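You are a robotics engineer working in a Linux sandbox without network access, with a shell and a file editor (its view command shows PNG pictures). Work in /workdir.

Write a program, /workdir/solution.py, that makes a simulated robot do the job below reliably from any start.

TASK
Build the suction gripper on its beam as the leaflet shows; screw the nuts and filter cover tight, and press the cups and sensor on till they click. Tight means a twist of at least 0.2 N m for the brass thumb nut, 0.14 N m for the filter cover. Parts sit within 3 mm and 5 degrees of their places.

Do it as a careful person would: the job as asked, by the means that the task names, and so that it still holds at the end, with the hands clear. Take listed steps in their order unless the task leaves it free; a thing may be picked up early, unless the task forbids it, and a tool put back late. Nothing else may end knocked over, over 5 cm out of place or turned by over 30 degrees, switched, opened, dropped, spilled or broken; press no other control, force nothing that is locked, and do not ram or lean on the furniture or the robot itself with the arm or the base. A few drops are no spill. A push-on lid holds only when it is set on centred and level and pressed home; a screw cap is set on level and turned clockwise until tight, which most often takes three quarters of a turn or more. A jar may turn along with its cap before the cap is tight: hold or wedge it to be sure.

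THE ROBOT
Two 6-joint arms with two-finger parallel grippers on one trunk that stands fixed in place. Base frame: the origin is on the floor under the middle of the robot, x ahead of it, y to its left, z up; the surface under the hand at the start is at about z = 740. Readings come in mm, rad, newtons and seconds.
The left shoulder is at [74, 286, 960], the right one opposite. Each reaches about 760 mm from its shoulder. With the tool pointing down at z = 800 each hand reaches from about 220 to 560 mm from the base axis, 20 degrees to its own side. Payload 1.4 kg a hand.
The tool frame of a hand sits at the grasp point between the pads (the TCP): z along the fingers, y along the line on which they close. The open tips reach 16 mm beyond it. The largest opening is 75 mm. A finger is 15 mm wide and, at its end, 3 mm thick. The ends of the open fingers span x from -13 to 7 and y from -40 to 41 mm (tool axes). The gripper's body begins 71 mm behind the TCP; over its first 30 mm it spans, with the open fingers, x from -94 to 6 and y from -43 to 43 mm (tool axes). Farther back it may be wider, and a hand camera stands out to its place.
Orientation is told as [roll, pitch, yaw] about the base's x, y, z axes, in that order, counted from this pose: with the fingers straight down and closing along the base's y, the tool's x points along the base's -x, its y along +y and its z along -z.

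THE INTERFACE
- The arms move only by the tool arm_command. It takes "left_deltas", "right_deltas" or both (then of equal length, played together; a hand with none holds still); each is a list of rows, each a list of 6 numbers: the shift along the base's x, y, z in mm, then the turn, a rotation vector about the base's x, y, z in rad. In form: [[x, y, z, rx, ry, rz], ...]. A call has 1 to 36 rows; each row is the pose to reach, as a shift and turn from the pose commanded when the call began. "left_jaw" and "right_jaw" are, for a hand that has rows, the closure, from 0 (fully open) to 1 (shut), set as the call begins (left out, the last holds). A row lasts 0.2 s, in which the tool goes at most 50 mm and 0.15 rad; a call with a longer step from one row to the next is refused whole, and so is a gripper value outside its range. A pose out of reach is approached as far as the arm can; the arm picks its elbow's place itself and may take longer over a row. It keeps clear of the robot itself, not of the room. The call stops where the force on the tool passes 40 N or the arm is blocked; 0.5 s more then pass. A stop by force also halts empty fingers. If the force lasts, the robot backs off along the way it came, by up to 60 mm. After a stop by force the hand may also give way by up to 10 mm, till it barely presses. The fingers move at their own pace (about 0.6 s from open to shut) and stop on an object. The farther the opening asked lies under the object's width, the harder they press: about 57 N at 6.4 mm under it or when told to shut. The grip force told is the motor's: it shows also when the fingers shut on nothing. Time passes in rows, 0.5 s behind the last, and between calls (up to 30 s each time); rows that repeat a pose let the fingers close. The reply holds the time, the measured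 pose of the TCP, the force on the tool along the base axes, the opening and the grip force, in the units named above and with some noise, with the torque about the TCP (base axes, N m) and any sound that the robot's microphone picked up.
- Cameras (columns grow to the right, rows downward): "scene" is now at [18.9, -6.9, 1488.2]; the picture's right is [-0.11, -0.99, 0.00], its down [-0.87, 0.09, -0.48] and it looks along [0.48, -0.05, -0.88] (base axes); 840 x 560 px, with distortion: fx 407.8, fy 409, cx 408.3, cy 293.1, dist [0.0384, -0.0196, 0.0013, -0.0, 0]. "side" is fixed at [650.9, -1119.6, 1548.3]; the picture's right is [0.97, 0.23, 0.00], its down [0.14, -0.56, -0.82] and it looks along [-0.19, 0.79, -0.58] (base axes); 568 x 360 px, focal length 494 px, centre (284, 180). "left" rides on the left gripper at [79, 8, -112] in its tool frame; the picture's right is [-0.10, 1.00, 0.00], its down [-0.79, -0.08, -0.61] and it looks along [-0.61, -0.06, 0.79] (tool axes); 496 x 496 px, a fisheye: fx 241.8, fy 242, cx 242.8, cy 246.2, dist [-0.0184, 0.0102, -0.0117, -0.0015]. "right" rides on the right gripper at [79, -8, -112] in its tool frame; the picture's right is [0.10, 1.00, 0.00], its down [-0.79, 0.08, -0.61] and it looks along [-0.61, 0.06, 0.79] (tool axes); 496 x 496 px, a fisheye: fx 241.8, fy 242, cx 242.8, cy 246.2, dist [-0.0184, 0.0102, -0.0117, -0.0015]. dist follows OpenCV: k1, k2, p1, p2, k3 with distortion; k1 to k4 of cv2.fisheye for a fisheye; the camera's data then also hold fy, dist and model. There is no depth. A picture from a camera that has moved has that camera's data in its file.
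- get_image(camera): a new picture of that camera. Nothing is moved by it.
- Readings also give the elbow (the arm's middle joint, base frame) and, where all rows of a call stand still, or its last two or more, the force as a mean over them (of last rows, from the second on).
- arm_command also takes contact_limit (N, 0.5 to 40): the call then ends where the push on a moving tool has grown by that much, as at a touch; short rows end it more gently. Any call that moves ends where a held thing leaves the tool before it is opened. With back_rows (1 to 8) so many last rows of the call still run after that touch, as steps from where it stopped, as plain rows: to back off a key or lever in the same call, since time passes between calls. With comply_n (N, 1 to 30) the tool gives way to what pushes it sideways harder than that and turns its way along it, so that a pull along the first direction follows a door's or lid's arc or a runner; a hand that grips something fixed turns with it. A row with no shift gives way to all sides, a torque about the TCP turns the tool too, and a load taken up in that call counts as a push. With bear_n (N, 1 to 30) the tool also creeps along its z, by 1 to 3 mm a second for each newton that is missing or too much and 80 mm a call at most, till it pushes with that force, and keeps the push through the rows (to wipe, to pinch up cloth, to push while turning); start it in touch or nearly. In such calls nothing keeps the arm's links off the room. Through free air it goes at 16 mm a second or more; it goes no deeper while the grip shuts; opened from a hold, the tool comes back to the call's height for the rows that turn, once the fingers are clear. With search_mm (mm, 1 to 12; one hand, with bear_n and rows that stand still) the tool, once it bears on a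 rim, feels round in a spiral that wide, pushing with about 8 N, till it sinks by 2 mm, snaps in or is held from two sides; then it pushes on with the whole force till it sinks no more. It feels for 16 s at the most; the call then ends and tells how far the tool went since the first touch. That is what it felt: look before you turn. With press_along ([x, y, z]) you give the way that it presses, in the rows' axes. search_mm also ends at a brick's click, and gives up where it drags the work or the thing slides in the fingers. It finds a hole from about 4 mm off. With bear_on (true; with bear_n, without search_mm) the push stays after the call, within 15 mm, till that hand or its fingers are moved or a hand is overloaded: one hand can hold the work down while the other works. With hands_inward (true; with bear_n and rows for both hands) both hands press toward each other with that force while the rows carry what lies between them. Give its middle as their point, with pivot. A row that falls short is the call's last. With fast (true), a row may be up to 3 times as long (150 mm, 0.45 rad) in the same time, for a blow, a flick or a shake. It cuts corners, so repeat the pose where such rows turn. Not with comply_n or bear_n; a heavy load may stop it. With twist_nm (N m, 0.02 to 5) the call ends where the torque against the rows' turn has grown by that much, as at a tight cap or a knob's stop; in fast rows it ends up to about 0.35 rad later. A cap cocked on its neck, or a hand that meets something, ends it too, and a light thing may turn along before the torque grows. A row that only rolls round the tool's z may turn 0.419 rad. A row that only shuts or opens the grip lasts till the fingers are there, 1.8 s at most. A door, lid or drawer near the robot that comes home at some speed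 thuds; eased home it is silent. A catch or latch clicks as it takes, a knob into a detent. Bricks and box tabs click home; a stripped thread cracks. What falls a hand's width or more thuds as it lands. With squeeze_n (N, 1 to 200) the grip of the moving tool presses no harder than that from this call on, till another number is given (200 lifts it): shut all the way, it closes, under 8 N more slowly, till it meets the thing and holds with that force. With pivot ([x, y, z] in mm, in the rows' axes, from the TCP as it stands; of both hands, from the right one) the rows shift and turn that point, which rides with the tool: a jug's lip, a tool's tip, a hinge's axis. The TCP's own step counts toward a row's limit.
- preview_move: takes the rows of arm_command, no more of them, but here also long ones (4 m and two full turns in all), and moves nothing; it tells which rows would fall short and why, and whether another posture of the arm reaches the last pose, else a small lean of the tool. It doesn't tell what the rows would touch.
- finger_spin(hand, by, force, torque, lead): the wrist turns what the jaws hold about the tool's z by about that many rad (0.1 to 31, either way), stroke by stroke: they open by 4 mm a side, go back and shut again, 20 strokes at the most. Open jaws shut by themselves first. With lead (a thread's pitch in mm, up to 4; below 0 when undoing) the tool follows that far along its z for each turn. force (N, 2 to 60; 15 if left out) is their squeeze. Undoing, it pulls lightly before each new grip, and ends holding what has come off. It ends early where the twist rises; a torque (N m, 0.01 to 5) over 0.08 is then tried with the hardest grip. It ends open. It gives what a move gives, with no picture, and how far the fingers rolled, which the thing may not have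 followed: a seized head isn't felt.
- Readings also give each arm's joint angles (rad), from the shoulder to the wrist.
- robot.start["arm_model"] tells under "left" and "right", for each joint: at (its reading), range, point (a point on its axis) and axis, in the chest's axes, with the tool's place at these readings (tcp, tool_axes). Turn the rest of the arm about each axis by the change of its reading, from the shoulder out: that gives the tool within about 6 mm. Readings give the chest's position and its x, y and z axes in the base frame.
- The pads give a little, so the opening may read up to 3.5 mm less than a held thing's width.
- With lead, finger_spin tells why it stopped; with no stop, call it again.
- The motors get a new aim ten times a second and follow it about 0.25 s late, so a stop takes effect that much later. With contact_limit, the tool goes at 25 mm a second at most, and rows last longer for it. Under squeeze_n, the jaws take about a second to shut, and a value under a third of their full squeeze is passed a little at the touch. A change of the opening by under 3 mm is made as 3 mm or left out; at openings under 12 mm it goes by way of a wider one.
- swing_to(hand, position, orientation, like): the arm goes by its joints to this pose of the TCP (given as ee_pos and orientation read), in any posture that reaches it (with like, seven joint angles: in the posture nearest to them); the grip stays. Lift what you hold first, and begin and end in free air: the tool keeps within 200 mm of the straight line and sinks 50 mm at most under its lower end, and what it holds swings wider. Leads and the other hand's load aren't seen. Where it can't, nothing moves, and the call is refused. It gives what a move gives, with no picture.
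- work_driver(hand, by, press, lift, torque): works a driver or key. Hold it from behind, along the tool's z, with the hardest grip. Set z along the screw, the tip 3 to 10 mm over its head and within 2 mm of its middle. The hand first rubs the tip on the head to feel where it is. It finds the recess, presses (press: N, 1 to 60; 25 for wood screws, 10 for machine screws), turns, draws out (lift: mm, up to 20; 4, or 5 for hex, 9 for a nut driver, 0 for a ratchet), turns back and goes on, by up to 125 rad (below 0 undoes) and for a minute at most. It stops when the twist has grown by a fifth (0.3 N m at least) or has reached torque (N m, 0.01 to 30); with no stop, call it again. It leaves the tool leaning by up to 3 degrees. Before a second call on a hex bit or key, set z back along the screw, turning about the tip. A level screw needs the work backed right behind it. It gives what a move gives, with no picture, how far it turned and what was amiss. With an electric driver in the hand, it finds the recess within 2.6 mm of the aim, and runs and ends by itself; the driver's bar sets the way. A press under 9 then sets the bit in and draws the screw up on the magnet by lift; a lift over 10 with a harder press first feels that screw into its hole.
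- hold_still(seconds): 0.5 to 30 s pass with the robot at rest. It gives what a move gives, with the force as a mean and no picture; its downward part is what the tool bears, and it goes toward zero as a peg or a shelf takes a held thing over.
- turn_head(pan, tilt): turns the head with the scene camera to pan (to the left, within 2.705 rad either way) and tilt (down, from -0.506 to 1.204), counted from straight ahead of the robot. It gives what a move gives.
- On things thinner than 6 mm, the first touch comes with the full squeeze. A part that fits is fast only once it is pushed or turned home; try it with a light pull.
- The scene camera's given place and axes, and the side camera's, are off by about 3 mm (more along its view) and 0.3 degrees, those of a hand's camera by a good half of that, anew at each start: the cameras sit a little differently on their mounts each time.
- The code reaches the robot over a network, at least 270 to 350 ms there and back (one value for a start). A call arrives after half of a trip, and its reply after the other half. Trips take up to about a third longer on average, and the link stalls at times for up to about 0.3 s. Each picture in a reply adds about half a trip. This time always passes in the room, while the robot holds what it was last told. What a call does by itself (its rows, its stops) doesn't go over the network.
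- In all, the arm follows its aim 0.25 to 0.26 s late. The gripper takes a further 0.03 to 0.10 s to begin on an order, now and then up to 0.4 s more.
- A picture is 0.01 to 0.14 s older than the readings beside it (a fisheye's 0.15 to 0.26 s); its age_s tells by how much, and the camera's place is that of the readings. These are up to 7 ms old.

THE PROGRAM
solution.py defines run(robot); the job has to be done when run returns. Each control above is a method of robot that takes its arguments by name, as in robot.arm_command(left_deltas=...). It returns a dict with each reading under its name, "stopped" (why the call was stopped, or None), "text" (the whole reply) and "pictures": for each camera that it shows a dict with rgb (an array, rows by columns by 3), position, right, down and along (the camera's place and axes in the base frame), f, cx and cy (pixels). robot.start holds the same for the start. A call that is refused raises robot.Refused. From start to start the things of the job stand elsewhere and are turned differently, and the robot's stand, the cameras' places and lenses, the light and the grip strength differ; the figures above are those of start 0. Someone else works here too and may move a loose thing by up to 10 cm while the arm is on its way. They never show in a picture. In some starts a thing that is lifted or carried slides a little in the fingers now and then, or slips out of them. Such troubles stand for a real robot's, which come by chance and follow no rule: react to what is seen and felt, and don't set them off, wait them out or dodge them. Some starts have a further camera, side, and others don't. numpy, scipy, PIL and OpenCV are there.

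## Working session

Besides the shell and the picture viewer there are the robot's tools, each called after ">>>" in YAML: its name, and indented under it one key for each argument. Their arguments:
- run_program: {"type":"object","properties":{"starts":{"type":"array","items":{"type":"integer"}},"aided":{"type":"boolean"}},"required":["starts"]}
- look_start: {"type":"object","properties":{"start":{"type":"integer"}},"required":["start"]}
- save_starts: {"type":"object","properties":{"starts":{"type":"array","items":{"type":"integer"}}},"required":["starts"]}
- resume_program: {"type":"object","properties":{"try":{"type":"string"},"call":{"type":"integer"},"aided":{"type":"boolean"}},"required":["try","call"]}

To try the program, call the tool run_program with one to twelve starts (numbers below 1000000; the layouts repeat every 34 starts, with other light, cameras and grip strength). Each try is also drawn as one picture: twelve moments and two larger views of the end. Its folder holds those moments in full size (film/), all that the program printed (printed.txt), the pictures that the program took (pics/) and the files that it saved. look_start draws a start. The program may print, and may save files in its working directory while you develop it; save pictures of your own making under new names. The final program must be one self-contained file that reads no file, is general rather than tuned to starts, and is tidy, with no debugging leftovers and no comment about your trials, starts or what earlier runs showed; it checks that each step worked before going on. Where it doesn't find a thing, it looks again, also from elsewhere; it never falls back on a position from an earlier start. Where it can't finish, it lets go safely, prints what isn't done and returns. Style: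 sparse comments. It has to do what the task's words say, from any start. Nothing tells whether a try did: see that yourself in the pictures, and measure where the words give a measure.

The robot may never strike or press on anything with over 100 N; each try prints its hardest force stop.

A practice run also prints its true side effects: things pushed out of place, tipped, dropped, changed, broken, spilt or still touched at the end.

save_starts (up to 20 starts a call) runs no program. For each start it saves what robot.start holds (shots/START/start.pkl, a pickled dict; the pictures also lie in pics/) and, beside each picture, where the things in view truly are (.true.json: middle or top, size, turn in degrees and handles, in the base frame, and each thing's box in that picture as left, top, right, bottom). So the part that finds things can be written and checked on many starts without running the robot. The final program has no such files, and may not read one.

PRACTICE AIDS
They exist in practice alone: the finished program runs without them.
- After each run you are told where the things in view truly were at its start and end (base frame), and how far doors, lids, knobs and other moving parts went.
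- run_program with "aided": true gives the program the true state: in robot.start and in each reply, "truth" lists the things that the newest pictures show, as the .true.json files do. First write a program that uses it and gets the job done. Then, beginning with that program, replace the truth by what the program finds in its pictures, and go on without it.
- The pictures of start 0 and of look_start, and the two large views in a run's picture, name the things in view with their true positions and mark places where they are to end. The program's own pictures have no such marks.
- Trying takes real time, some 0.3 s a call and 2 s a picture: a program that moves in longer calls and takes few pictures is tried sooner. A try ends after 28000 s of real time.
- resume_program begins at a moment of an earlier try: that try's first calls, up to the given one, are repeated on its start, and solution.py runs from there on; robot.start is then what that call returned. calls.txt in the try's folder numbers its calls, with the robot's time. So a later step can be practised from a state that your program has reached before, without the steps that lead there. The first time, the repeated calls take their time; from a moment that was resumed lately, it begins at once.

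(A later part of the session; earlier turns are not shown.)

```bash
cd /workdir; tail -c +29001 src/60_job.py | head -c 29500
```

```text
(target)[1] - move.end_lean
        if abs(slid) > limit or (slid < -rad(2.5) and move.hold.arm.reading_for(target)[2] < 0.55):
            raise Moved(f"the {move.part.kind} has turned in the fingers")

    def tap(self, move, offset):
        """Lowers a cup on its pin by the shoulder alone. Returns None if it went on, else what the miss tells."""
        arm, top = move.hold.arm, FEEL["cup"].rise - 0.4
        slant = arm.slant(self.foot)
        for _ in range(4):
            hover = self.goal(move, top + HOVER, offset + HOVER * slant)
            self.check_lean(move, hover, rad(11))
            if tilt_of(self.held.T) > rad(3.5):
                arm.glide(raised(hover, 2), speed=40)
            arm.settle(hover, (0.45, 0.18, 2.0, 0.035), self.hold[:3, 3], 4, slant)
            self.sight(arm, move.seat)
            *over, height = self.standing(move)
            tried = over - slant * (height - top)
            if (abs(tried - offset) < (0.65, 0.27)).all():
                break
        note('hover', offset, tried, self.standing(move), np.degrees(self.held.T[:3, 2] @ rz(move.end_heading))[:2], true_of(self.held))
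        heights, axis = [], self.held.T[:3, 2]
        for depth, limit in ((height - top + 5.5, 4.3), (5.0, 5.6)):
            arm.send(arm.dip_commands(self.foot, depth))
            self.sight(arm, move.seat)
            stand, ray = self.standing(move), (self.foot - (arm.tool @ arm.mount)[:3, 3]) @ rz(move.end_heading)
            level = stand[2] - stand[0] * ray[2] / ray[0]      # errors of range cancel in this
            tipped = (self.held.T[:3, 2] - axis) @ rz(move.end_heading)[:, 0]
            note('TAP', offset, tried, stand, level, np.degrees(self.held.T[:3, 2] @ rz(move.end_heading))[:2], true_of(self.held))
            if level < limit and (tilt_of(self.held.T) > rad(10) or self.held.score < 0.45):
                raise Moved("the cup has slid off its pin")
            if level < limit and norm(stand[:2]) < 3:
                return None
            heights.append(stand[2])
            if level > 6.8 and (stand[2] < top + 1.2 or abs(tipped) > rad(3)):
                break
        if min(heights) > top + 3.5 and np.ptp(heights) < 1.5 < len(heights) and arm.force[2] > 3:
            raise Trouble("the hand does not get down to the pin")
        side, error = -np.sign(tipped) * (abs(tipped) > rad(3)), top + 3 * abs(tipped) - stand[2]
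        if -(4.2 if np.ptp(heights) < 1.2 else 2.5) < error < 2.5 and (level > 6.5 or abs(stand[0]) > 2) and side * error >= 0:
            self.touch(arm, error)
            tried = tried + (self.standing(move) - stand)[:2]
            note('touched', tried)
        self.lift_off(move)
        return tried, side

    def lift_off(self, move):
        arm = move.hold.arm
        for _ in range(3):
            short = FEEL[move.seat.kind].rise + HOVER - 1.5 - self.standing(move)[2]
            if short > 1:
                arm.send(arm.dip_commands(self.foot, -short))
        arm.relax()

    def twirl(self, move, offset):
        """Works the held part onto its pin, drawing it across it. Returns None if it went on, else what the miss tells."""
        arm, kind, feel = move.hold.arm, move.seat.kind, FEEL[move.seat.kind]

        def sunk(height):
            self.sight(arm, move.seat)
            stand, tilt = self.standing(move), tilt_of(self.held.T)
            note('twirl', kind, stand, np.degrees(tilt), arm.force @ rz(move.end_heading), arm.opening, true_of(self.held))
            return stand[2] < height and norm(stand[:2] / (6.0, 3.2)) < 1 and tilt < 0.12

        self.check_lean(move, self.goal(move, 0), rad(14))
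        start = offset + [feel.draw / 2 + 0.5, 0]
        arm.glide(self.goal(move, feel.rise + 3.2, start), speed=40)
        for again in (True, False):
            arm.settle(self.goal(move, feel.rise + 1.8, start), (0.6, 0.35, 0.8, 0.02), self.hold[:3, 3], 5)
            if again:
                self.sight(arm)
        over = self.standing(move)
        note('hover', offset, over, np.degrees(self.held.T[:3, 2] @ rz(move.end_heading))[:2], true_of(self.held))
        arm.twirl(self.goal(move, feel.rise, start), self.foot, 2.3, feel.force, feel.angles, feel.draw)
        note('read', self.standing(move))
        if not sunk(feel.rise - feel.drop):
            tried = (over + self.standing(move))[:2] / 2
            self.rise(arm, max(feel.rise + 4 - self.standing(move)[2], 4))
            return (offset + tried) / 2, 0
        if kind in ("cross arm", "filter", "sensor"):
            self.lower(move)
            if not sunk(LOOSE_HEIGHT[kind] + 1):
                raise Trouble(f"the {kind} does not go down its pin")
        return None

    def lower(self, move):
        """Pushes the held part down its pin, and works it to and fro where it catches."""
        arm, kind = move.hold.arm, move.seat.kind
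        if kind == "cross arm":
            arm.push([self.goal(move, 9)], self.foot, 4)
        for sway, forces in ((0, (4, 7)), (3, (4, 7)), (5, (7, 12))):
            if sway:
                height, ways = self.standing(move)[2] + 1, np.array([(1, 0), (-1, 0), (0, 0), (0, 0.6), (0, -0.6), (0, 0)])
                arm.push([self.goal(move, height, sway * way) for way in ways], self.foot, 2)
            for force in forces:
                arm.push([self.goal(move, 0)], self.foot, force)
                note('push', sway, self.standing(move), arm.force @ rz(move.end_heading))
            if self.standing(move)[2] < LOOSE_HEIGHT[kind]:
                return

    def insert(self, move):
        """Feels the held part onto its pin and lets it go there."""
        arm, seat, kind = move.hold.arm, move.seat, move.seat.kind
        seat.T, snaps, clear = seat.home, arm.snaps, 29 if kind == "cover" else FEEL[kind].rise
        self.approach(arm, seat.p, move.end_heading, move.end_lean)
        self.travel(arm, self.goal(move, clear + 14))
        self.check_base(self.sight(arm, seat), seat)
        if kind in ("cover", "cup"):
            arm.glide(self.goal(move, clear + (HOVER if kind == "cup" else 4.5), (0.8, 0)), speed=40)
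            self.sight(arm, seat)
        if kind == "cover":
            arm.settle(self.goal(move, clear + 3), (0.8, 0.8, 1.5, 0.02), self.hold[:3, 3])
        bias = self.bias.setdefault((arm.name, kind), np.array([1.0 if kind == "sensor" else 0.2, 0]))
        offset = self.bias.get((arm.name, seat), bias)
        search = Search(offset, *CAPTURE.get(kind, ((2.0, 0.8), (2.0, 1.3))))
        for _ in range(14 if kind == "cup" else 10):
            missed = self.tap(move, offset) if kind == "cup" else self.twirl(move, offset)
            if missed is None:
                break
            search.miss(*missed)
            offset = search.aim()
            self.bias[arm.name, seat] = (bias + offset) / 2 + [0.3 * missed[1], 0]
        else:
            del self.bias[arm.name, seat]
            raise Trouble(f"the {kind} does not find its pin")
        bias += 0.3 * (offset - bias)
        seat.clicked = kind == "sensor" and (arm.snaps > snaps or arm.snap_down(self.foot, rz(move.end_heading)[:, 0]))
        self.release(arm, self.handle.width + 12)
        proud = {"nut": 6, "cover": 6, "cup": 1.5, "sensor": 1.5 * (not seat.clicked)}.get(kind, 0)
        seat.T, seat.filled = raised(seat.home, proud), True
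        self.rise(arm, 32)
        height = self.measure(arm, seat)
        if height is None or height > LOOSE_HEIGHT[kind] or tilt_of(seat.T) > (0.06 if kind == "cross arm" else 0.2):
            self.examine(seat)
        if seat.clicked or kind in ("cross arm", "filter"):
            seat.T, seat.fast = seat.home, True

    def check_base(self, view, seat):
        """Makes sure that what a nut or the cover is to hold down is still there."""
        for base in self.world.fitted if seat.kind in TIGHT and view.score else ():
            if norm(base.p[:2] - seat.p[:2]) < 5 and not base.tries:
                fit = view.fit([base], self.world.around(base) + [self.held], [1, 1, 1, 0.01, 0.01, 0.03], (4, 3, 2))
                note('  base', base.kind, fit.score, int(fit.count), deg(fit.x))
                if fit.score < 0.2 and fit.count > 40:
                    base.fast, base.tries = False, 1
                    raise Moved(f"the {base.kind} is in doubt")

    def examine(self, seat):
        """Looks at a doubtful part from all sides, and counts it loose or lost unless it sits on its seat."""
        views, others, tried = self.inspect(seat.p), self.world.around(seat), []
        for height in (0, 4, 8, FEEL[seat.kind].rise):
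            part = Part(seat.kind, raised(seat.home, height))
            spread = [1.0, 1.0, 2.0, 0.05, 0.05, 1e-4 if seat.kind in ROUND else 0.04]
            locate(views, part, others, spread, (5, 3, 2))
            tried.append((locate(views, part, others, spread, (3, 2)), part))
        score, part = max(tried, key=lambda t: t[0])
        off = gap(seat.home, part.T)
        note('examine', seat.kind, score, deg(off))
        seated = off[2] < LOOSE_HEIGHT[seat.kind] and norm(off[:2]) < 2.5 and tilt_of(part.T) < 0.22
        if score > 0.35 and seated and seat.tries < 7:
            seat.T = part.T
            return
        seat.filled, seat.clicked, seat.tries, seat.T, self.last_seen = False, False, 0, seat.home, seat.p
        if score > 0.35:
            part.inspected = True
            self.world.loose.append(part)
        else:
            self.look_closer(views)
        raise Trouble(f"the {seat.kind} does not sit on its seat")

    def confirm(self, seat):
        self.examine(seat)
        seat.T, seat.fast = seat.home, True

    def screw(self, seat):
        handle = HANDLES[seat.kind][0]
        opening, home = handle.width + 13, seat.home[:3, 3]
        arm, lean, first, last = Planner(self.world, self.arms).sweep(seat, opening)
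        sweep, middle, feed = first - last, (first + last) / 2, (1.0 if seat.kind == "nut" else 1.6) / (2 * np.pi)
        note('screw', seat.kind, arm.name, np.degrees([lean, first, last]))

        def at(heading):
            return grasp_pose(home + UP * (height + handle.point[2]), heading, lean)

        def turn(to, opening, wait, force=0.0, **options):
            heading = middle + wrap(yaw_of(arm.tool) - middle)
            reply = arm.stroke(at(heading), home, to - heading, opening, wait, force, **options)
            return reply["stopped"], wrap(yaw_of(arm.tool) - middle) + middle - heading

        def measured():
            arm.grip(opening, 3)
            found = self.measure(arm, seat)
            if found is None:
                self.rise(arm, 35)
                self.examine(seat)
            return np.clip(seat.p[2] - home[2], 0, 9)

        height, budget = np.clip(seat.p[2] - home[2], 0, 9), 12 * 2 * np.pi
        self.approach(arm, home, middle, lean)
        self.travel(arm, raised(at(first), 35), opening)
        height = measured()
        arm.glide(at(first), speed=50)
        arm.settle(at(first), point=GRIP)
        unseen = 0.0
        while budget > 0:
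            stopped, angle = turn(last, 0, 5, 3 * (height > 4.5), squeeze_n=20, twist_nm=0.15)
            note('stroke', np.degrees(angle), (apply(arm.tool, GRIP) - home) @ rz(middle), arm.force, arm.twist_about(home), arm.opening, height)
            budget, unseen, height = budget - sweep, unseen - angle, max(height + feed * angle, 0)
            if stopped or unseen > (2.5 if height > 4.5 else 7):
                arm.relax()
                height, unseen = measured(), 0.0
            if stopped and height > 2.5:
                turn(middle, opening, 1)
                turn(first, 0, 5, squeeze_n=20)
            elif stopped:
                turn(min(middle + rad(25), first), opening, 1)
                arm.settle(at(yaw_of(arm.tool)), (0.7, 0.7, 1, 0.03), GRIP)
                seat.fast = self.tighten(arm, home, 1.5 * TIGHT[seat.kind] + 0.13 + 0.15 * np.sin(abs(lean)))
                arm.relax()
                if seat.fast:
                    break
            turn(first, opening, 3)
        arm.grip(opening, 3)
        self.rise(arm, 32)
        height = self.measure(arm, seat)
        seat.fast = seat.fast and height is not None and height < 2.5
        if not seat.fast:
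            self.examine(seat)
            raise Trouble(f"the {seat.kind} is not tight")
        seat.T = seat.home

    @staticmethod
    def tighten(arm, centre, torque):
        """Turns in small steps with the hardest grip. Returns whether the torque was reached."""
        arm.grip(0, 6, squeeze_n=200)
        start, twists = arm.tool, [0]
        for angle in rad(np.arange(4, 49, 4)):
            reply = arm.send(arm.commands_for([turned(start, -angle, centre)])[0] * 4)
            twists.append(arm.twist_about(centre))
            note('  tighten', np.degrees([angle, yaw_of(arm.tool) - yaw_of(start)]), twists[-1], arm.force, arm.opening)
            if reply["stopped"] or np.mean(twists[-2:]) > torque or twists[-1] > torque + 0.1:
                return not reply["stopped"]
        return False

    def press(self, seat):
        """Presses a part home with the shut fingers; a cup that leans away from them is held by its rim the next time."""
        top = seat.shape.hull[:, 2].max()
        arm, heading, lean = Planner(self.world, self.arms).stance(seat.home[:3, 3] + UP * top, seat)
        by_rim = seat.kind == "cup" and seat.tries % 2 == 1
        note('press', seat.kind, arm.name, np.degrees([heading, lean]), by_rim)
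        ahead, seat.tries = (0.5, 0, -1, 0, 2)[seat.tries % 5], seat.tries + 1

        def above(height):
            point = np.r_[(seat.home[:2, 3] + seat.p[:2]) / 2, seat.p[2] + top + height] + rz(heading)[:, 0] * ahead
            return grasp_pose(point, heading, lean, TIP)

        if seat.tries > 1:
            self.approach(arm, seat.p, heading, lean)
        self.travel(arm, above(18), 36 if by_rim else 14)
        if by_rim:
            arm.grip(36, 4, squeeze_n=200)
        else:
            arm.shut()
        self.look(arm)
        arm.glide(above(3), speed=40)
        arm.settle(above(2), (0.8, 0.6, 1, 0.03), TIP)
        note('above', (apply(arm.tool, TIP) - seat.home[:3, 3]) @ rz(heading), seat.p[2] - seat.home[2, 3])
        arm.send(arm.dip_commands(apply(arm.tool, TIP), 4 if by_rim else 6))
        if by_rim:
            arm.relax()
            arm.shut()
        note('touch', (apply(arm.tool, TIP) - seat.home[:3, 3]) @ rz(heading), arm.opening)
        if by_rim and arm.opening < 12:
            arm.grip(36, 4, squeeze_n=200)
            raise Trouble("the fingers did not take the cup's rim")
        outward = unit((seat.p - seat.parent.p) * [1, 1, 0]) if seat.kind == "cup" else rz(heading)[:, 0]
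        try:
            seat.clicked = arm.snap_down(apply(arm.tool, TIP), outward * (not by_rim))
        finally:
            if by_rim:
                arm.grip(40, 4, squeeze_n=200)
        self.rise(arm, 20 + max(above(0)[2, 3] - arm.tool[2, 3] - 6, 0))
        arm.grip(50, 3)
        seat.T = seat.home
        height = self.measure(arm, seat)
        note('pressed', seat.clicked, height, true_of(seat))
        if not seat.clicked or height is None:
            self.examine(seat)
        if not seat.clicked:
            raise Trouble(f"the {seat.kind} did not click")
        seat.T, seat.fast = seat.home, True

    # ---- the whole

    def step(self, kind):
        """Does the next thing toward fitting all parts of a kind."""
        unfinished = [seat for seat in self.world.fitted if not seat.fast]
        if not unfinished:
            self.find_missing(kind)
        for part in self.world.loose:
            if not unfinished or part.centre[2] > TABLE + BEAM_TOP:
                move = Planner(self.world, self.arms).freeing(part)
                if move.part:
                    return self.carry_out(move)
        for seat in unfinished:
            if seat.kind in SNAPPING and not seat.clicked:
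                return self.press(seat)
            return self.screw(seat) if seat.kind in TIGHT else self.confirm(seat)
        parts = [part for part in self.world.loose if part.kind == kind]
        if not parts:
            raise Trouble(f"no {kind} was found")
        move = Planner(self.world, self.arms).next_move(kind)
        if move.part is None:
            self.lose(parts[0])
        return self.carry_out(move)

    def carry_out(self, move):
        note('=====', describe(move))
        if not isinstance(move, Move):
            return (self.shove if isinstance(move, Shove) else self.drag)(move)
        self.pick(move)
        return (self.rake if move.raked else self.insert if move.seat else self.put)(move)

    def recover(self):
        """Lifts the hand clear and sets down what it still holds."""
        arm = self.active
        arm.unsettle(0.08)
        if platform_gap(apply(arm.tool, hand_cloud(arm.name, round(arm.opening)))).min() < 12:
            arm.send([arm.reading_for(shifted(arm.tool, [15, 0, 25]))] * 4)
        arm.relax()
        height = np.clip(900 - arm.tool[2, 3], 2, 30)
        try:
            self.rise(arm, height)
        except Trouble:
            self.last_seen, self.held = arm.tool[:3, 3], None
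            arm.grip(min(arm.opening + 12, 75))
            self.rise(arm, height)
        if self.held:
            self.sight(arm)
            move = Planner(self.world, self.arms).unloading(arm, self.held, self.handle)
            if move.part is None:
                raise Trouble(f"no place for the {self.held.kind}")
            note('===== unload', describe(move))
            self.put(move)

    def build(self):
        self.begin()
        progress, shaken = {}, False
        while shaken or not all(seat.fast for seat in self.world.seats):
            now, self.attempt = max(arm.reply["t"] for arm in self.arms), None
            kind = next((seat.kind for seat in self.world.seats if not seat.fast), "sensor")
            stage = progress.setdefault(sum(seat.fast for seat in self.world.seats), [])
            stage.append(now)
            checkpoint(self, shaken)
            if now - stage[0] > PATIENCE or len(stage) > 80:
                raise Trouble(f"the {kind} takes too many tries")
            try:
                if shaken:
                    self.recover()
                else:
                    self.step(kind)
                shaken = False
            except Exception as trouble:
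                note('TROUBLE', repr(trouble), '' if isinstance(trouble, Trouble) else 'CRASH ' + traceback.format_exc())
                shaken = True
                if self.attempt and not isinstance(trouble, Moved):
                    self.attempt[0].failures.append(self.attempt[1])

    def withdraw(self):
        """Lets go of anything held, low over the table, and takes the hands away."""
        for _ in range(3):
            try:
                if self.held:
                    self.recover()
                for arm in list(self.unparked):
                    self.park(arm)
                return
            except Exception:
                continue


def run(robot):
    robot = tap(robot)
    job = Job(robot)
    job = restored(job)
    try:
        job.build()
    except Exception as trouble:
        note('STOP', traceback.format_exc())
        print("Stopped:", trouble)
    job.withdraw()
    left = [seat.kind for seat in job.world.seats if not seat.fast] if job.world else list(NEEDED)
    print("Not done: " + ", ".join(left) if left else "The suction gripper is built.")
```

```bash
cd /workdir; cat src/50_plan.py | head -c 29900
```

```text
# ---------------------------------------------------------------- planning

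GRIP = (1.0, 0, 8)              # tool axes: the middle of a hold
TIP = (6.0, 0, 15.5)            # where the shut fingers press
PINCH = (2.0, 0, 14.5)          # and a hold with their very ends
LEAN_STEP = rad(5)
LEANS, HEADINGS = np.arange(-7, 14) * LEAN_STEP, rad(np.arange(-180, 180, 7.5))
FAR = 680                       # a part farther than this from the shoulders is hard to take
RELAY = 3.0                     # cost of setting a part down and taking it up again

# A handle closes along one of the part's axes, or on something round where the axis is None.
Handle = namedtuple("Handle", "point axis width cost lift reach roll", defaults=(0, 0, GRIP, 0))
HANDLES = {
    "cross arm": [Handle((0, y, 22), 0, 22, cost) for y, cost in ((0, 0), (-28, 2), (28, 2), (-56, 6), (56, 6))]
    + [Handle((0, y, 35), None, 11.5, 7) for y in (-NIPPLE_Y, NIPPLE_Y)],
    "nut": [Handle((0, 0, 13), None, 25.5), Handle((0, 0, 13), None, 25.5, 2, 4.5), Handle((0, 0, 7), 2, 13.9, 5)],
    "cup": [Handle((0, 0, 13), None, 22.8), Handle((0, 0, 13), None, 22.8, 2, 5.5), Handle((0, 0, 11.5), 2, 23, 5)],
    "filter": [Handle((0, 0, 16), None, 16), Handle((0, 0, 16), None, 16, 2, 5.5), Handle((0, 0, 11), 2, 22, 4)],
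    "cover": [Handle((0, 0, 24), None, 29.6), Handle((0, 0, 17.7), 2, 35.4, 4)],
    "sensor": [Handle((0, 0, 20), 1, 33.8), Handle((0, 0, 20), 0, 18, 0.5), Handle((0, 0, 15), 2, 29.8, 3)],
}
HANDLES["cup"] += [Handle((0, 0, 13), None, 22.8, 6 + abs(a) / 4, lift, PINCH, rad(a))
                   for a in (0, 15, -15, 30, -30, 45, -45) for lift in (2, 6.5)]
Hold = namedtuple("Hold", "arm handle opening point headings costs")
Move = namedtuple("Move", "cost part hold heading lean seat spot end_heading end_lean raked", defaults=(None,) * 9)
Shove = namedtuple("Shove", "cost part arm start stroke")
Drag = namedtuple("Drag", Shove._fields)
NO_MOVE = Move(np.inf)


def cheapest(moves):
    return min(moves, key=lambda move: move.cost, default=NO_MOVE)


def lowest_index(costs):
    return np.unravel_index(costs.argmin(), costs.shape)


def grasp_pose(point, heading, lean, reach=GRIP, roll=0.0):
    return tool_pose(point, heading, lean, roll) @ pose(None, np.negative(reach))


def heading_and_lean(T):
    along = T[:3, 2] @ rz(yaw_of(T))
    return yaw_of(T), np.arctan2(along[0], -along[2])


@functools.lru_cache(None)
def hand_cloud(hand, opening, closed=None):
    """Points on the fingers, open and closed, on the gripper's body, the camera and the wrist, in tool axes."""
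    z = np.arange(16, -72, -3.0)
    back, front, thick = (np.interp(-z, -FINGER[:, 0], FINGER[:, k]) for k in (1, 2, 3))
    faces = [0 * z + opening / 2, thick + opening / 2] + ([0 * z + closed / 2] if closed else [])
    fingers = [np.c_[x, s * y, z] for s in (-1, 1) for x in np.linspace(back, front, 2 if opening else 6)
               for y in faces[not opening:]]
    tips = corners((-0.5, 2, 4.5), (-opening / 2 - 1, opening / 2 + 1), [16])
    across = np.linspace(-44, 44, 15)
    body = [corners(np.linspace(-94, 13, 16), across, [-69]), corners((-94, 13), across, (-76, -84, -92, -100)),
            corners(np.linspace(-82, 1, 8), (-44, 44), (-84, -100))]
    camera = apply(nominal_mount(SIDE[hand]), corners((-12, -4, 4, 12), (-12, -4, 4, 12), (-22, -10, 2)))
    wrist = WRIST + 58 * unit(corners(*[(-3, -1, 1, 3)] * 3))
    return np.vstack(fingers + [tips] + body + [camera, wrist]).astype(np.float32)


class Relief:
    """Height map of the table, widened by several margins."""

    MARGINS = (0, 2.5, 5, 7.5, 10)

    def __init__(self, world, without=(), ghosts=()):
        heights, bodies = world.ground(), world.bodies(*without, *world.leaflet) + list(ghosts)
        for body in bodies:
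            draw(heights, body)
        self.levels, self.wall = [cv2.dilate(heights, disc(margin)) for margin in self.MARGINS], world.wall
        self.roofs = [body for body in bodies if isinstance(body, Seat) and body.kind == "cross arm"]

    def overhang(self, part):
        """The cost of lifting a part from beside or under the cross arms."""
        X = apply(part.T, part.shape.edges(UP)[0])
        X = X[X[:, 2] < TABLE + BEAM_TOP + 5]
        X[:, 2] = TABLE + BEAM_TOP + 5
        room = min([roof.shape.distance(apply(inv(roof.T), X)).min(initial=99) for roof in self.roofs] + [99])
        return np.inf if room < 1 and part.centre[2] < TABLE + BEAM_TOP else 0.1 * max(8 - room, 0)**2

    @staticmethod
    def place(poses, cloud):
        poses = poses.astype(np.float32)
        return cloud @ poses[:, :3, :3].transpose(0, 2, 1) + poses[:, None, :3, 3]

    def clearance(self, poses, cloud, floor=0):
        """Room round the cloud, above a floor, at each pose; room under it counts for more than room beside it."""
        X = self.place(poses, cloud)
        (i, j), z = cells(X), X[..., 2]
        room, near = np.full(z.shape, 12.0), (z - self.levels[-1][i, j] < 5) & (z > floor)
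        i, j, z = i[near], j[near], z[near]
        room[near] = np.min([np.hypot(max(margin - CELL / 2, 0), 2.5 * np.maximum(z - heights[i, j], 0))
                             for margin, heights in zip(self.MARGINS, self.levels)], 0)
        return np.minimum(room.min(1), 0.5 * (self.wall - X[..., 1].max(1)))

    def headroom(self, poses, cloud):
        X = self.place(poses, cloud)
        return (X[..., 2] - cv2.dilate(self.levels[-1], disc(10))[cells(X)]).min(1)


def distance(point):
    """How far a point is from the nearer shoulder, seen from above."""
    return NEAREST[cells(point)]


def lean_cost(lean):
    return ((lean - rad(18)) / rad(28))**2


def rate(arm, relief, point, headings, gaps, reach=GRIP, fine=False, roll=0.0):
    """How awkward it is to have the hand at a point, for each heading and lean; fine work wants a well bent elbow."""
    T = np.tile(np.eye(4), (len(headings), len(LEANS), 1, 1))
    leaning = np.array([tool_pose(0, 0, lean, roll)[:3, :3] for lean in LEANS])
    T[..., :3, :3] = np.array([rz(h) for h in headings])[:, None] @ leaning
    T[..., :3, 3] = point - T[..., :3, :3] @ reach
    slack = np.minimum(arm.slack(T), arm.slack(raised(T, 30)) + 0.06)
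    room = np.zeros(slack.shape)
    room[slack > 0.12] = relief.clearance(T[slack > 0.12], hand_cloud(arm.name, *map(round, gaps)))
    turn = wrap(headings - bearing(point - shoulder(arm.name)))[:, None]
    costs = lean_cost(LEANS) + (turn / rad(75))**2 + 20 * np.maximum(0.45 - slack, 0)**2 + 0.14 * np.maximum(7.5 - room, 0)**2
    elbow = inverse(arm.name, T)[..., 2]
    if fine:
        elbow = np.minimum(elbow - 0.1, np.c_[elbow[:, :1], elbow[:, :-1]])     # the part may slide by a step of lean
    costs = costs + 12 * np.maximum((1.0 if fine else 0.95) - elbow, 0)**2
    eye = (T @ arm.seat)[..., :3, 3]
    costs = costs + 0.05 * np.maximum(46 - platform_gap(eye), 0)**2 + 4 * behind_platform(eye, point)
    for spot, heading, lean in arm.failures:
        if norm(spot[:2] - point[:2]) < 25:
            costs = costs + 4 * np.exp(-(wrap(headings - heading)[:, None] / rad(35))**2 - ((LEANS - lean) / rad(20))**2)
    return np.where(room > 1.5, costs, np.inf)


def closings(part, handle):
    """Where the fingers take a handle, and the headings at which they close level on it."""
    point, axis = apply(part.T, handle.point), part.T[:3, 2]
    point[2] = max(point[2], apply(part.T, part.shape.hull)[:, 2].min() + 12.5) + handle.lift
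    if handle.axis is None:
        return point, HEADINGS if abs(axis[2]) > 0.97 else bearing(axis) + np.array([0, np.pi])
    across = part.T[:3, handle.axis]
    return point, bearing(across) + np.array([-0.5, 0.5] if abs(across[2]) < 0.25 else []) * np.pi


def tippings(part, heading, roll=0.0):
    """Ways to set down a part held at this heading: lean steps to make, the tip that leaves it at rest, and the cost."""
    ahead, aside, up = part.T[:3, 2] @ rz(heading)
    if roll:
        return [(-steps, 0.0, 0.5 * (steps - abs(roll) / rad(25))**2) for steps in range(4)]
    if part.upright or abs(aside) > 0.3:
        return [(0, 0.0, 0.0)]
    ways = []
    for rest in (0, np.pi / 2, -np.pi / 2, np.pi):
        tip = wrap(np.arctan2(ahead, up) - rest)
        for steps in range(-len(LEANS) + 1, len(LEANS)):
            short = abs(tip - steps * LEAN_STEP)
            if short < rad(19) and abs(steps) <= abs(tip) / LEAN_STEP + 0.5:
                ways.append((steps, tip, (short / rad(14))**2))
    return ways


def astride(part, heading):
    """A cross arm that lies along the heading with a foot on either side of the part."""
    top = apply(part.T, part.shape.hull)[:, 2].max()
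    return Part("cross arm", pose(rz(heading + np.pi / 2), (*part.centre[:2], top + 1 - BAR_FOOT)))


def stepped(costs, steps):
    """Costs over the leans, read so many steps further on."""
    k = np.arange(len(LEANS)) + steps
    return np.where((k >= 0) & (k < len(LEANS)), costs[..., k % len(LEANS)], np.inf)


class Planner:
    """Chooses hands, holds and places for the things as they stand now."""

    def __init__(self, world, arms):
        self.world, self.arms, self.relief, self.placings = world, arms, Relief(world), {}

    def holds(self, part, relief):
        found, best, overhang = [], np.inf, relief.overhang(part)
        for handle, (spare, extra) in itertools.product(HANDLES[part.kind], ((16, 0), (9, 1.5))):
            point, headings = closings(part, handle)
            extra += handle.cost + overhang
            standing = len(headings) > 2
            if len(headings) == 0 or extra == np.inf or (best < extra + 1 if standing else handle.reach == PINCH):
                continue
            trailing = (part.centre - point)[:2] @ [np.cos(headings), np.sin(headings)] < -15
            for arm in self.arms:
                gaps = handle.width + spare, handle.width - 2
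                costs = rate(arm, relief, point, headings, gaps, handle.reach, roll=handle.roll) + extra
                costs[np.ix_(trailing, LEANS > rad(31))] = np.inf
                if np.isfinite(costs.min()):
                    found.append(Hold(arm, handle, handle.width + spare, point, headings, costs))
                    best = min(best, costs.min())
        return found

    def effort(self, part, relief):
        """The cost of the easiest hold on a part."""
        return min([hold.costs.min() for hold in self.holds(part, relief)] + [np.inf])

    def placing(self, seat, arm, handle, turn):
        """Headings and costs for holding a part at its seat, with room to turn it to and fro."""
        key = seat, arm, handle, turn
        if key not in self.placings:
            point, headings = closings(Part(seat.kind, seat.home @ pose(rz(turn))), handle)
            costs = sum(rate(arm, self.relief, point, headings + swing, [handle.width + 12], fine=True)
                        for swing in (-0.22, 0.22))
            steep = 0.15 * (np.maximum(LEANS - rad(30), 0) / LEAN_STEP)**2 * (seat.kind == "cup")   # its tilt shows poorly
            self.placings[key] = headings, costs + 3.0 * (LEANS < 0) + steep
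        return self.placings[key]

    def ease(self, seat):
        handles = [handle for handle in HANDLES[seat.kind] if handle.cost < 3]
        return min(self.placing(seat, arm, handle, 0)[1].min() + handle.cost for arm in self.arms for handle in handles)

    def direct(self, part, holds, seat):
        """The best way to carry a part to its seat in one hold."""
        moves = []
        for hold in [hold for hold in holds if part.upright and hold.handle.reach == GRIP]:
            if part.kind in ROUND:
                headings, costs = self.placing(seat, hold.arm, hold.handle, 0)
                total = hold.costs.min(0) + costs.min(0)
                k = total.argmin()
                moves.append(Move(total[k], part, hold, hold.headings[hold.costs[:, k].argmin()], LEANS[k],
                                  seat, None, headings[costs[:, k].argmin()], LEANS[k]))
            for turn in (0, np.pi) if hold.handle.axis is not None and hold.handle.cost < 3 else ():
                headings, costs = self.placing(seat, hold.arm, hold.handle, turn)
                i, k = lowest_index(hold.costs + costs)
                moves.append(Move(hold.costs[i, k] + costs[i, k], part, hold, hold.headings[i], LEANS[k],
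                                  seat, None, headings[i], LEANS[k]))
        return cheapest(moves)

    def ghosts(self, kind, bars=None):
        """What will stand on the beam, or on some of its cross arms, by the last part of a kind."""
        order = list(NEEDED)
        return [seat for seat in self.world.seats if not seat.filled and order.index(seat.kind) <= order.index(kind)
                and (bars is None or any(abs(seat.p[1] - bar.p[1]) < 20 for bar in bars))]

    def spots(self, without):
        """Free places on the table, and a map of the room round each cell."""
        taken = np.zeros(GRID.shape[:2], np.float32)
        for body in self.world.bodies(without) + self.ghosts("sensor"):
            draw(taken, body)
        room = cv2.distanceTransform(((taken == 0) & self.world.top).astype(np.uint8), cv2.DIST_L2, 5) * CELL
        merit = np.where((room > 27) & (NEAREST < 620), np.minimum(room, 50) - 0.04 * abs(REACH - 470).mean(0), -99)
        found = []
        while merit.max() > -99 and len(found) < 22:
            found.append(GRID[lowest_index(-merit)])
            merit[norm(GRID - found[-1], axis=-1) < 50] = -99
        return found, room

    def onward(self, part, relief, seats):
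        """What it will cost to bring a part to one of the seats from where it would then rest."""
        holds, ease = self.holds(part, relief), min([*map(self.ease, seats), 50])
        relays = 2 + 2 * round(tilt_of(part.T) / (np.pi / 2))
        costs = [hold.costs.min() + relays * RELAY + ease for hold in holds] + [np.inf]
        if part.upright:
            return min(costs + [self.direct(part, holds, seat).cost for seat in seats])
        for hold in holds:
            for heading, row in zip(hold.headings, hold.costs) if len(hold.headings) == 2 else ():
                costs += [(row + stepped(lean_cost(LEANS), steps)).min() + cost + RELAY + ease
                          for steps, tip, cost in tippings(part, heading)
                          if (ry(-tip) @ rz(-heading) @ part.T[:3, 2])[2] > 0.9]
        return min(costs)

    def puts(self, part, holds, spots):
        """Ways to set a part down elsewhere: the move, the part at rest there, and a key for its like."""
        relief, headings, tables = Relief(self.world, [part]), HEADINGS[::2], {}
        for hold in holds:
            spins = part.kind in ROUND and len(hold.headings) > 2
            for i in [None] if spins else np.argsort(hold.costs.min(1))[:2]:
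                rows = hold.costs.argmin(0) if spins else np.full(len(LEANS), i)
                pick, heading = hold.costs[rows, np.arange(len(LEANS))], hold.headings[rows[0]]
                local = pose(rz(-heading)) @ shifted(part.T, -hold.point)
                for steps, tip, extra in tippings(part, heading, hold.handle.roll):
                    if not np.isfinite((pick + stepped(0 * LEANS, steps)).min()):
                        continue
                    tipped = pose(ry(-steps * LEAN_STEP)) @ local
                    height = max(round(0.5 - apply(tipped, part.shape.hull)[:, 2].min() / 2) * 2 - 1, 13)
                    rest = ry(-tip) @ local[:3, :3]
                    plain = part.kind in ROUND and rest[2, 2] > 0.9
                    for n, spot in enumerate(spots):
                        key = hold.arm, n, height, hold.opening, hold.handle.reach
                        if key not in tables:
                            tables[key] = rate(hold.arm, relief, np.r_[spot, TABLE + height], headings, [hold.opening], key[-1])
                        total = pick + stepped(tables[key], steps) + extra + RELAY
                        for j in [lowest_index(total)[0]] if plain else np.flatnonzero(np.isfinite(total.min(1))):
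                            k, R = total[j].argmin(), rz(headings[j])
                            move = Move(total[j, k], part, hold, hold.headings[rows[k]], LEANS[k],
                                        None, spot, headings[j], LEANS[k] + steps * LEAN_STEP)
                            xy = spot + R[:2] @ apply(tipped, part.shape.centre)
                            yield move, R @ rest, xy, (n, plain or tuple(np.round(5 * R @ rest)[:, 1:].flat))

    def relocation(self, part, holds, seats, in_the_way=False):
        """The best way to set a part down where it is easier to take to one of the seats."""
        later, (spots, room) = Relief(self.world, [part], self.ghosts(part.kind)), self.spots(None if in_the_way else part)
        outline, ease = part.shape.edges(UP)[0], min([*map(self.ease, seats), 50])
        best, known, staying = NO_MOVE, {}, self.onward(part, later, seats)
        for move, R, xy, key in sorted(self.puts(part, holds, spots), key=lambda put: put[0].cost):
            if move.cost + ease >= best.cost:
                break
            if move.cost + ease + (RELAY + 2) * (R[2, 2] < 0.9) >= best.cost:
                continue
            if key not in known:
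                there = self.world.resting(part.kind, R, xy)
                free = room[cells(apply(there.T, outline))].min()
                known[key] = min(self.onward(there, later, seats), 99) + (max(36 - free, 0) / 14)**2 if free > 10 else np.inf
            if known[key] < min(staying, 99) - 1 or in_the_way:
                best = cheapest([best, move._replace(cost=move.cost + known[key])])
        return best

    def open_seats(self, kind):
        return [seat for seat in self.world.seats if seat.kind == kind and not seat.filled]

    def clearing(self, part):
        """The best way to get a part away from where it is."""
        return self.relocation(part, self.holds(part, Relief(self.world, [part])), self.open_seats(part.kind), True)

    def unloading(self, arm, part, handle):
        """The best way to set down a part that is in the hand."""
        heading, lean = heading_and_lean(arm.tool)
        costs = np.where(abs(LEANS - lean) == abs(LEANS - lean).min(), 0, np.inf)[None]
        hold = Hold(arm, handle, handle.width + 14, apply(arm.tool, handle.reach), np.array([heading]), costs)
        return self.relocation(part, [hold], self.open_seats(part.kind), True)

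    def next_move(self, kind):
        parts, seats = [part for part in self.world.loose if part.kind == kind], self.open_seats(kind)
        holds = [self.holds(part, Relief(self.world, [part])) for part in parts]
        effort = np.array([min([hold.costs.min() for hold in ways] + [200]) for ways in holds])
        direct = [[self.direct(part, ways, seat) for seat in seats] for part, ways in zip(parts, holds)]
        relayed = effort[:, None] + RELAY + np.minimum([self.ease(seat) for seat in seats], 200)
        costs = np.minimum([[move.cost for move in row] for row in direct], relayed + 1.5)
        due = np.array([seat.p[0] > max(other.p[0] for other in seats) - 50 for seat in seats])
        later = [self.effort(part, Relief(self.world, [part], self.ghosts(kind))) for part in parts]
        urge = np.minimum(later, effort + 20) - effort
        pairs = list(zip(*linear_sum_assignment(costs * (1 + 0.2 * due) - np.outer(urge, due))))
        for i, j in sorted(pairs, key=lambda p: (not due[p[1]], costs[p] - urge[p[0]])):
            move = direct[i][j]
            if move.cost > relayed[i, j] + 0.5:
                move = cheapest([move, self.relocation(parts[i], holds[i], [seats[j]])])
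            if np.isfinite(move.cost):
                return self.rescue(move) or move
        return self.way_out([part for part, cost in zip(parts, effort) if cost > 6] or parts)

    def way_out(self, parts):
        """A move that helps with parts none of which can be brought to a seat as things stand."""
        move = cheapest(self.dragging(part) for part in parts if distance(part.centre) > FAR)
        if move.part:
            return move
        neighbours = {other for part in parts for other in self.world.loose
                      if other is not part and norm(other.centre - part.centre) < other.shape.radius + 50}
        move = cheapest(map(self.clearing, [*parts, *neighbours]))
        return move if move.part else cheapest(self.shoving(part) for part in parts if distance(part.centre) <= FAR)

    def rescue(self, move):
        """A move for a part that this cross arm and what goes on it would shut in, or that is out of reach."""
        if move.seat is None or move.part.kind != "cross arm":
            return None
        bars, bare = self.world.bars + [move.seat], Relief(self.world, self.world.loose)
        for part in sorted(self.world.loose, key=lambda part: part.p[0]):
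            if part is not move.part and part.centre[0] > self.world.beam.p[0] - 150:
                later = self.effort(part, Relief(self.world, [part], self.ghosts(part.kind, bars)))
                if later > 4 and (later > self.effort(part, Relief(self.world, [part])) + 1.5 or self.effort(part, bare) > 7):
                    best = self.fetching(part) if self.effort(part, bare) > 14 and part.kind != "cross arm" else NO_MOVE
                    if best.cost < 60:
                        return best
                    best = self.clearing(part)
                    if best.cost < 40:
                        return best
        return None

    def fetching(self, part):
        """The best way to bring a far part nearer; a sensor would jam in the rake, and a cup tips under the fingers."""
        for way in {"sensor": [self.dragging], "nut": [self.raking, self.dragging]}.get(part.kind, [self.raking]):
            move = way(part)
            if move.cost < 60:
                return move
        return NO_MOVE

    def dragging(self, part):
        """The best way to draw a far part nearer under the shut fingertips."""
        relief, moves = Relief(self.world, [part]), []
        arm = min(self.arms, key=lambda arm: norm(part.centre - shoulder(arm.name)))
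        outline, cloud = apply(part.T, part.shape.edges(UP)[0]) + 3 * UP, hand_cloud(arm.name, 0)
        radial = bearing(part.centre - shoulder(arm.name))
        angles = np.array(list(itertools.product(radial + HEADINGS[20:29], rad(np.arange(30, 76, 2.5)), rad([0, -40, 40, -80, 80]))))
        hands = np.array([grasp_pose(np.r_[part.centre[:2], outline[:, 2].max()], *angle[:2], PINCH, angle[2]) for angle in angles])
        effort = lean_cost(angles[:, 1]) + 1.5 * abs(angles[:, 2]) + 20 * np.maximum(0.45 - arm.slack(hands), 0)**2
        effort = effort + 12 * np.maximum(0.95 - inverse(arm.name, hands)[:, 2], 0)**2
        keep = (arm.slack(hands) > 0.12) & (arm.slack(raised(hands, 14)) > 0.06)
        for way in [-rz(radial + angle)[:, 0] for angle in HEADINGS[14:35:2]] if keep.any() else ():
            T, costs, least = hands[keep], effort[keep], 12.0
            costs = costs + sum(3 for spot, tried in self.world.shoved if norm(spot - part.centre) < 8 and tried @ way > 0.9)
            for pull in range(0, 101, 10):
                there = shifted(T, pull * way)
                least = np.minimum(least, relief.clearance(there, cloud) * (arm.slack(there) > 0.12))
                least = np.minimum(least, relief.clearance(pose(None, pull * way)[None], outline))
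                T, costs, least = T[least > 1.5], costs[least > 1.5], least[least > 1.5]
                if not len(T):
                    break
                total, end = costs + 0.14 * np.maximum(7.5 - least, 0)**2, part.centre + pull * way
                if distance(end) < distance(part.centre) - 12:
                    total = total + 0.1 * max(distance(end) - 640, 0)
                    moves.append(Drag(total.min(), part, arm, T[total.argmin()], pull * way))
        moves = sorted(moves, key=lambda move: move.cost)[:24:2]
        later = [self.effort(Part(part.kind, shifted(part.T, move.stroke)), relief) for move in moves]
        moves = [move._replace(cost=move.cost + min(cost, 20)) for move, cost in zip(moves, later)]
        return cheapest(moves if len(self.world.shoved) < 14 else [])

    def raking(self, part):
        """The best way to pull a far part nearer between the feet of a cross arm that is held by its end."""
        relief, moves = Relief(self.world, [part]), []
        arm = min(self.arms, key=lambda arm: norm(part.centre - shoulder(arm.name)))
        holds = [(bar, hold, ((bar.centre - hold.point)[:2] @ [np.cos(hold.headings), np.sin(hold.headings)]).argmax())
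                 for bar in self.world.loose if bar.kind == "cross arm" and bar.upright
                 for hold in self.holds(bar, Relief(self.world, [bar]))
                 if hold.arm is arm and hold.handle.axis == 0 and hold.handle.point[1]]
        radial = bearing(part.centre - shoulder(arm.name))
        for heading, length in itertools.product(radial + rad(np.arange(-45, 46, 7.5)), (28, 56)):
            rake, way, costs = astride(part, heading), rz(heading)[:, 0], 0 * LEANS
            cloud = np.vstack([apply(rake.T, rake.shape.edges(UP)[0]), apply(part.T, part.shape.edges(UP)[0]) + 3 * UP])
            for pull in (-5, 15, 30, 45, 60, 75, 90):
                point = rake.p + 22 * UP - (length + pull) * way
                costs = np.maximum(costs, rate(arm, relief, point, np.array([heading]), [22])[0])
                room = relief.clearance(pose(None, -pull * way)[None], cloud)[0]
                costs = costs + (0.05 * max(7.5 - room, 0)**2 if room > 1.5 else np.inf)
                if not np.isfinite(costs.min()):
                    break
                if pull >= 30:
                    there = Part(part.kind, shifted(part.T, -pull * way))
                    after = min(self.effort(there, relief), 20) + 0.1 * (norm(there.centre - shoulder(arm.name)) - 650)
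                    for bar, hold, i in [entry for entry in holds if abs(entry[1].handle.point[1]) == length]:
                        total = hold.costs[i] - hold.handle.cost + costs + 2 * lean_cost(LEANS) + after
                        k = total.argmin()
                        moves.append(Move(total[k], bar, hold, hold.headings[i], LEANS[k],
                                          None, there.centre[:2], heading, LEANS[k], part))
        return cheapest(moves)

    def shoves(self, part):
        """Level strokes of the shut fingers against a part; they come in along their length and may pass under cross arms."""
        def room(T, without):
            over, under = reliefs[without]
            return np.minimum(over.clearance(T, cloud, TABLE + BEAM_TOP - 3), under.clearance(T, cloud))

        reliefs = {skip: [Relief(self.world, [part] * skip + extra) for extra in ([], self.world.fitted)]
                   for skip in (False, True)}
        outline = apply(part.T, part.shape.edges(UP)[0]) - part.centre
        foot, top = part.centre[2] + outline[:, 2].min(), part.centre[2] + outline[:, 2].max()
        floor = reliefs[True][int(foot < TABLE + BEAM_TOP - 10)].levels[0]
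        sill = max(floor[cells(part.centre + 0.8 * outline)].max(), foot + 2)
        angles = np.array(list(itertools.product(HEADINGS[::2], LEANS[::2], rad([0, -45, 45, -90, 90]))))
        hands = np.array([grasp_pose(part.centre * [1, 1, 0], heading, lean, PINCH, roll) for heading, lean, roll in angles])
        for arm, angle, height in itertools.product(self.arms, HEADINGS[::3], (foot + 7, min(foot + 16, top - 4))):
            cloud, way = hand_cloud(arm.name, 0), rz(angle)[:, 0]
            lead = 9 - (outline @ way).min()
            T = shifted(hands, height * UP - lead * way)
            costs = 0.3 * lean_cost(angles[:, 1]) + 0.3 * abs(angles[:, 2]) + 20 * np.maximum(0.45 - arm.slack(T), 0)**2
            costs = costs + sum(2 for spot, tried in self.world.shoved if norm(spot - part.centre) < 8 and tried @ way > 0.95)
            T, costs, least = T[costs < 4], costs[costs < 4], 12.0
            for back, length in [(back, 0) for back in (0, 12, 25, 42, 60)] + [(0, length) for length in range(5, 90, 5)]:
                there = shifted(T, length * way - back * T[:, :3, 2])
                free = reliefs[False][0].clearance(there, cloud) if back == 60 else room(there, length > 0)
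                least = np.minimum(least, free * (arm.slack(there) > 0.12))
                T, costs, least = T[least > 1.5], costs[least > 1.5], least[least > 1.5]
                if not len(T) or floor[cells(part.centre + 0.8 * outline + max(length - 7, 0) * way)].max() > sill:
                    break
                if length >= 15:
                    total = costs + 0.06 * np.maximum(7.5 - least, 0)**2
                    yield Shove(total.min(), part, arm, T[total.argmin()], length * way)

    def shoving(self, part):
        """The best way to push a part that cannot be taken toward more room."""
        work = np.zeros(GRID.shape[:2], np.float32)
        for body in self.world.bodies(part, *self.world.plates):
            draw(work, body)
        taken = ((work > 0) | ~self.world.top).astype(np.uint8)
        room = CELL * (cv2.distanceTransform(1 - taken, cv2.DIST_L2, 5) - cv2.distanceTransform(taken, cv2.DIST_L2, 5))

        def worth(X):
            aside = min(abs(X[0] - self.world.beam.p[0]), 110)
            return 0.25 * min(room[cells(X)], 35) + 0.08 * aside - 0.4 * max(distance(X) - FAR, 0)

        relief, ends = Relief(self.world, [part]), {}
        for shove in self.shoves(part):
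            end = part.centre + shove.stroke - 7 * unit(shove.stroke)
            key, shove = tuple(np.round(end[:2] / 10)), shove._replace(cost=shove.cost + worth(part.centre) - worth(end))
            ends[key] = cheapest([ends.get(key, NO_MOVE), shove])
        moves = []
        for shove in sorted(ends.
```

```bash
cd /workdir; awk '$1>=680 && $1<=742' runs/054_start119/log.txt | cut -c1-220
```

```text
 681 1744.4 look right 0.76 [-0.26  0.11  0.47  0.24  0.09 -0.26]
 681 1744.4   measure cup 0.78 95 [ 0.02  0.01  1.    0.15 -0.57  0.  ]
 681 1744.4 pressed True 1.0 []
 681 1744.4 checkpoint cpu 52
 681 1744.4 =====   0.2 cup       at [377. 306.] tilt 0 left h((0, 0, 13), None, 0) o39 pick(0,25) -> SEAT [548. 116.] (-22,25)
 684 1753.3 look left 0.69 [ 1.38 -0.71  1.01 -0.59 -0.4   0.35]
 684 1753.3   refit cup 0.0 88 [0. 0. 0. 0. 0. 0.] [377.   305.59 751.78]
 684 1753.3    absent? cup [377.   305.59 751.78] 0.0 88.0 0.0
 684 1753.3 TROUBLE Moved('the cup is not where it was') 
 686 1757.8 checkpoint cpu 54
 688 1760.3 look left 0.8 [-0.27 -1.74  0.36  0.03  0.15  0.06]
 690 1765.6 look left 0.83 [ 1.07 -0.31  0.82 -0.26 -0.35  0.05]
 692 1773.6 look left 0.86 [-0.09 -0.26  0.11 -0.15  0.01  0.  ]
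 692 1773.6   blob ['cup'] 0 [443.01 380.57] 0.89 0.93 ('cup', array([440.2, 380.6, 751.5]), 0)
 692 1773.6 =====   0.2 cup       at [440. 381.] tilt 0 left h((0, 0, 13), None, 0) o39 pick(7,25) -> SEAT [548. 116.] (-22,25)
 694 1780.3 look left 0.74 [ 1.46 -0.5   0.86 -0.2  -0.33  0.18]
 694 1780.3   refit cup 0.84 86 [ 0.52  1.69  0.58 -0.   -0.   -0.  ] [440.23 380.59 751.52]
 696 1783.2 look left 0.78 [ 0.48  0.07  0.27 -0.02 -0.1   0.07]
 696 1783.2   refit cup 0.8 100 [-1.03 -0.87 -0.44  0.   -0.   -0.  ] [440.74 382.28 752.11]
 697 1785.8 at grasp [-0.84  0.68 -0.01  0.09  0.15  0.37]
 706 1805.3 closed 20.8 2.3 []
 709 1811.2 look left 0.67 [-1.39 -0.85  0.32  0.26  0.12  0.25]
 709 1811.2   held cup 0.81 91 [-0.56  0.35 -0.52 -0.21 -0.5  -0.  ] 20.8 range -2.35 -0.55
 709 1811.2   pin 0.92 36 [0.09 1.11 0.11]
 711 1814.0 look left 0.7 [ 0.6   0.4   0.64 -0.01 -0.16 -0.03]
 711 1814.0   held cup 0.8 91 [-0.21  0.09  0.14 -0.04 -0.11  0.  ] 20.8 range -2.28 -0.56
 711 1814.0   pin 0.89 30 [0.14 0.63 0.17]
 713 1818.1    ! stopped=stopped in row 3 (left hand): the held thing left the tool; the commanded pose is now the measured one stopped in row 3 (left hand)=the held thing left the tool; the commanded pose is now the mea
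 715 1819.6 look left 0.69 [-0.02 -0.41  0.3   0.01 -0.07  0.05]
 715 1819.6   held cup 0.05 92 [-0.1   0.08  0.19  0.02  0.05 -0.  ] 20.8 range -2.2 -0.56
 715 1819.6   slid? 0.27 90 [-1.21  0.66 -1.23 -0.61 -1.28  0.01]
 715 1819.6   slid? 0.24 41 [ 0.07  0.13  4.1  18.68 46.53 -0.29]
 715 1819.6    absent? cup [550.49 115.74 838.02] 0.05 92.0 0.11
 715 1819.6 TROUBLE Moved('the cup is not in the fingers') 
 717 1824.3 checkpoint cpu 56
 719 1826.2 look left 0.72 [-0.65  0.46  0.4   0.24  0.09 -0.09]
 721 1830.9 look left 0.69 [ 0.11 -0.94  0.74 -0.19 -0.15 -0.14]
 723 1837.8 look left 0.67 [-0.76  2.    1.79  0.33  0.08  0.33]
 723 1837.8   blob ['cup'] 0 [556.14 127.46] 0.85 0.65 ('cup', array([557.5, 125.2, 750.3]), 79)
 723 1837.8 ===== SHOVE -5.5 cup at [557. 125. 750.] tilt 79 left axis [-0.   -0.57 -0.82] y [-1.  0.  0.] tip [535. 135. 747.] stroke [ 28. -11.   0.]
 728 1854.5   search 0.62 994 0.62 994 [0. 0. 0. 0. 0. 0.]
 728 1854.5 look left 0.62 [ 2.02 -1.44  3.01 -0.21 -0.39  0.21]
 730 1858.4   search 0.59 842 0.59 842 [0. 0. 0. 0. 0. 0.]
 730 1858.4 look left 0.59 [ 0.51 -0.85  0.45  0.06 -0.17 -0.07]
 733 1864.6 shove from [-0.22  1.37  1.45  0.19  0.52  0.44] [ 1.5 -1.5  0.9] []
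 734 1868.0 shove to [-1.64  2.16  0.37  0.17  0.81  0.39] [-3.3 -0.8  0.1]
 735 1872.1 checkpoint cpu 59
 738 1881.0 look left 0.72 [ 1.55 -0.77  1.28 -0.08 -0.66 -0.1 ]
 740 1885.3 look left 0.68 [-1.02 -0.42  0.46  0.04  0.16 -0.24]
 742 1891.8 look left 0.7 [-0.76  1.19 -0.17  0.11  0.17  0.07]
 742 1891.8   blob ['cup'] 0 [571.11 114.18] 0.83 0.68 ('cup', array([571.2, 113.8, 749.4]), 81)
 742 1891.8 ===== SHOVE -1.3 cup at [571. 114. 749.] tilt 81 left axis [ 0.35 -0.61 -0.71] y [ 0.36  0.79 -0.5 ] tip [562. 137. 746.] stroke [ 10. -23.   0.]
```

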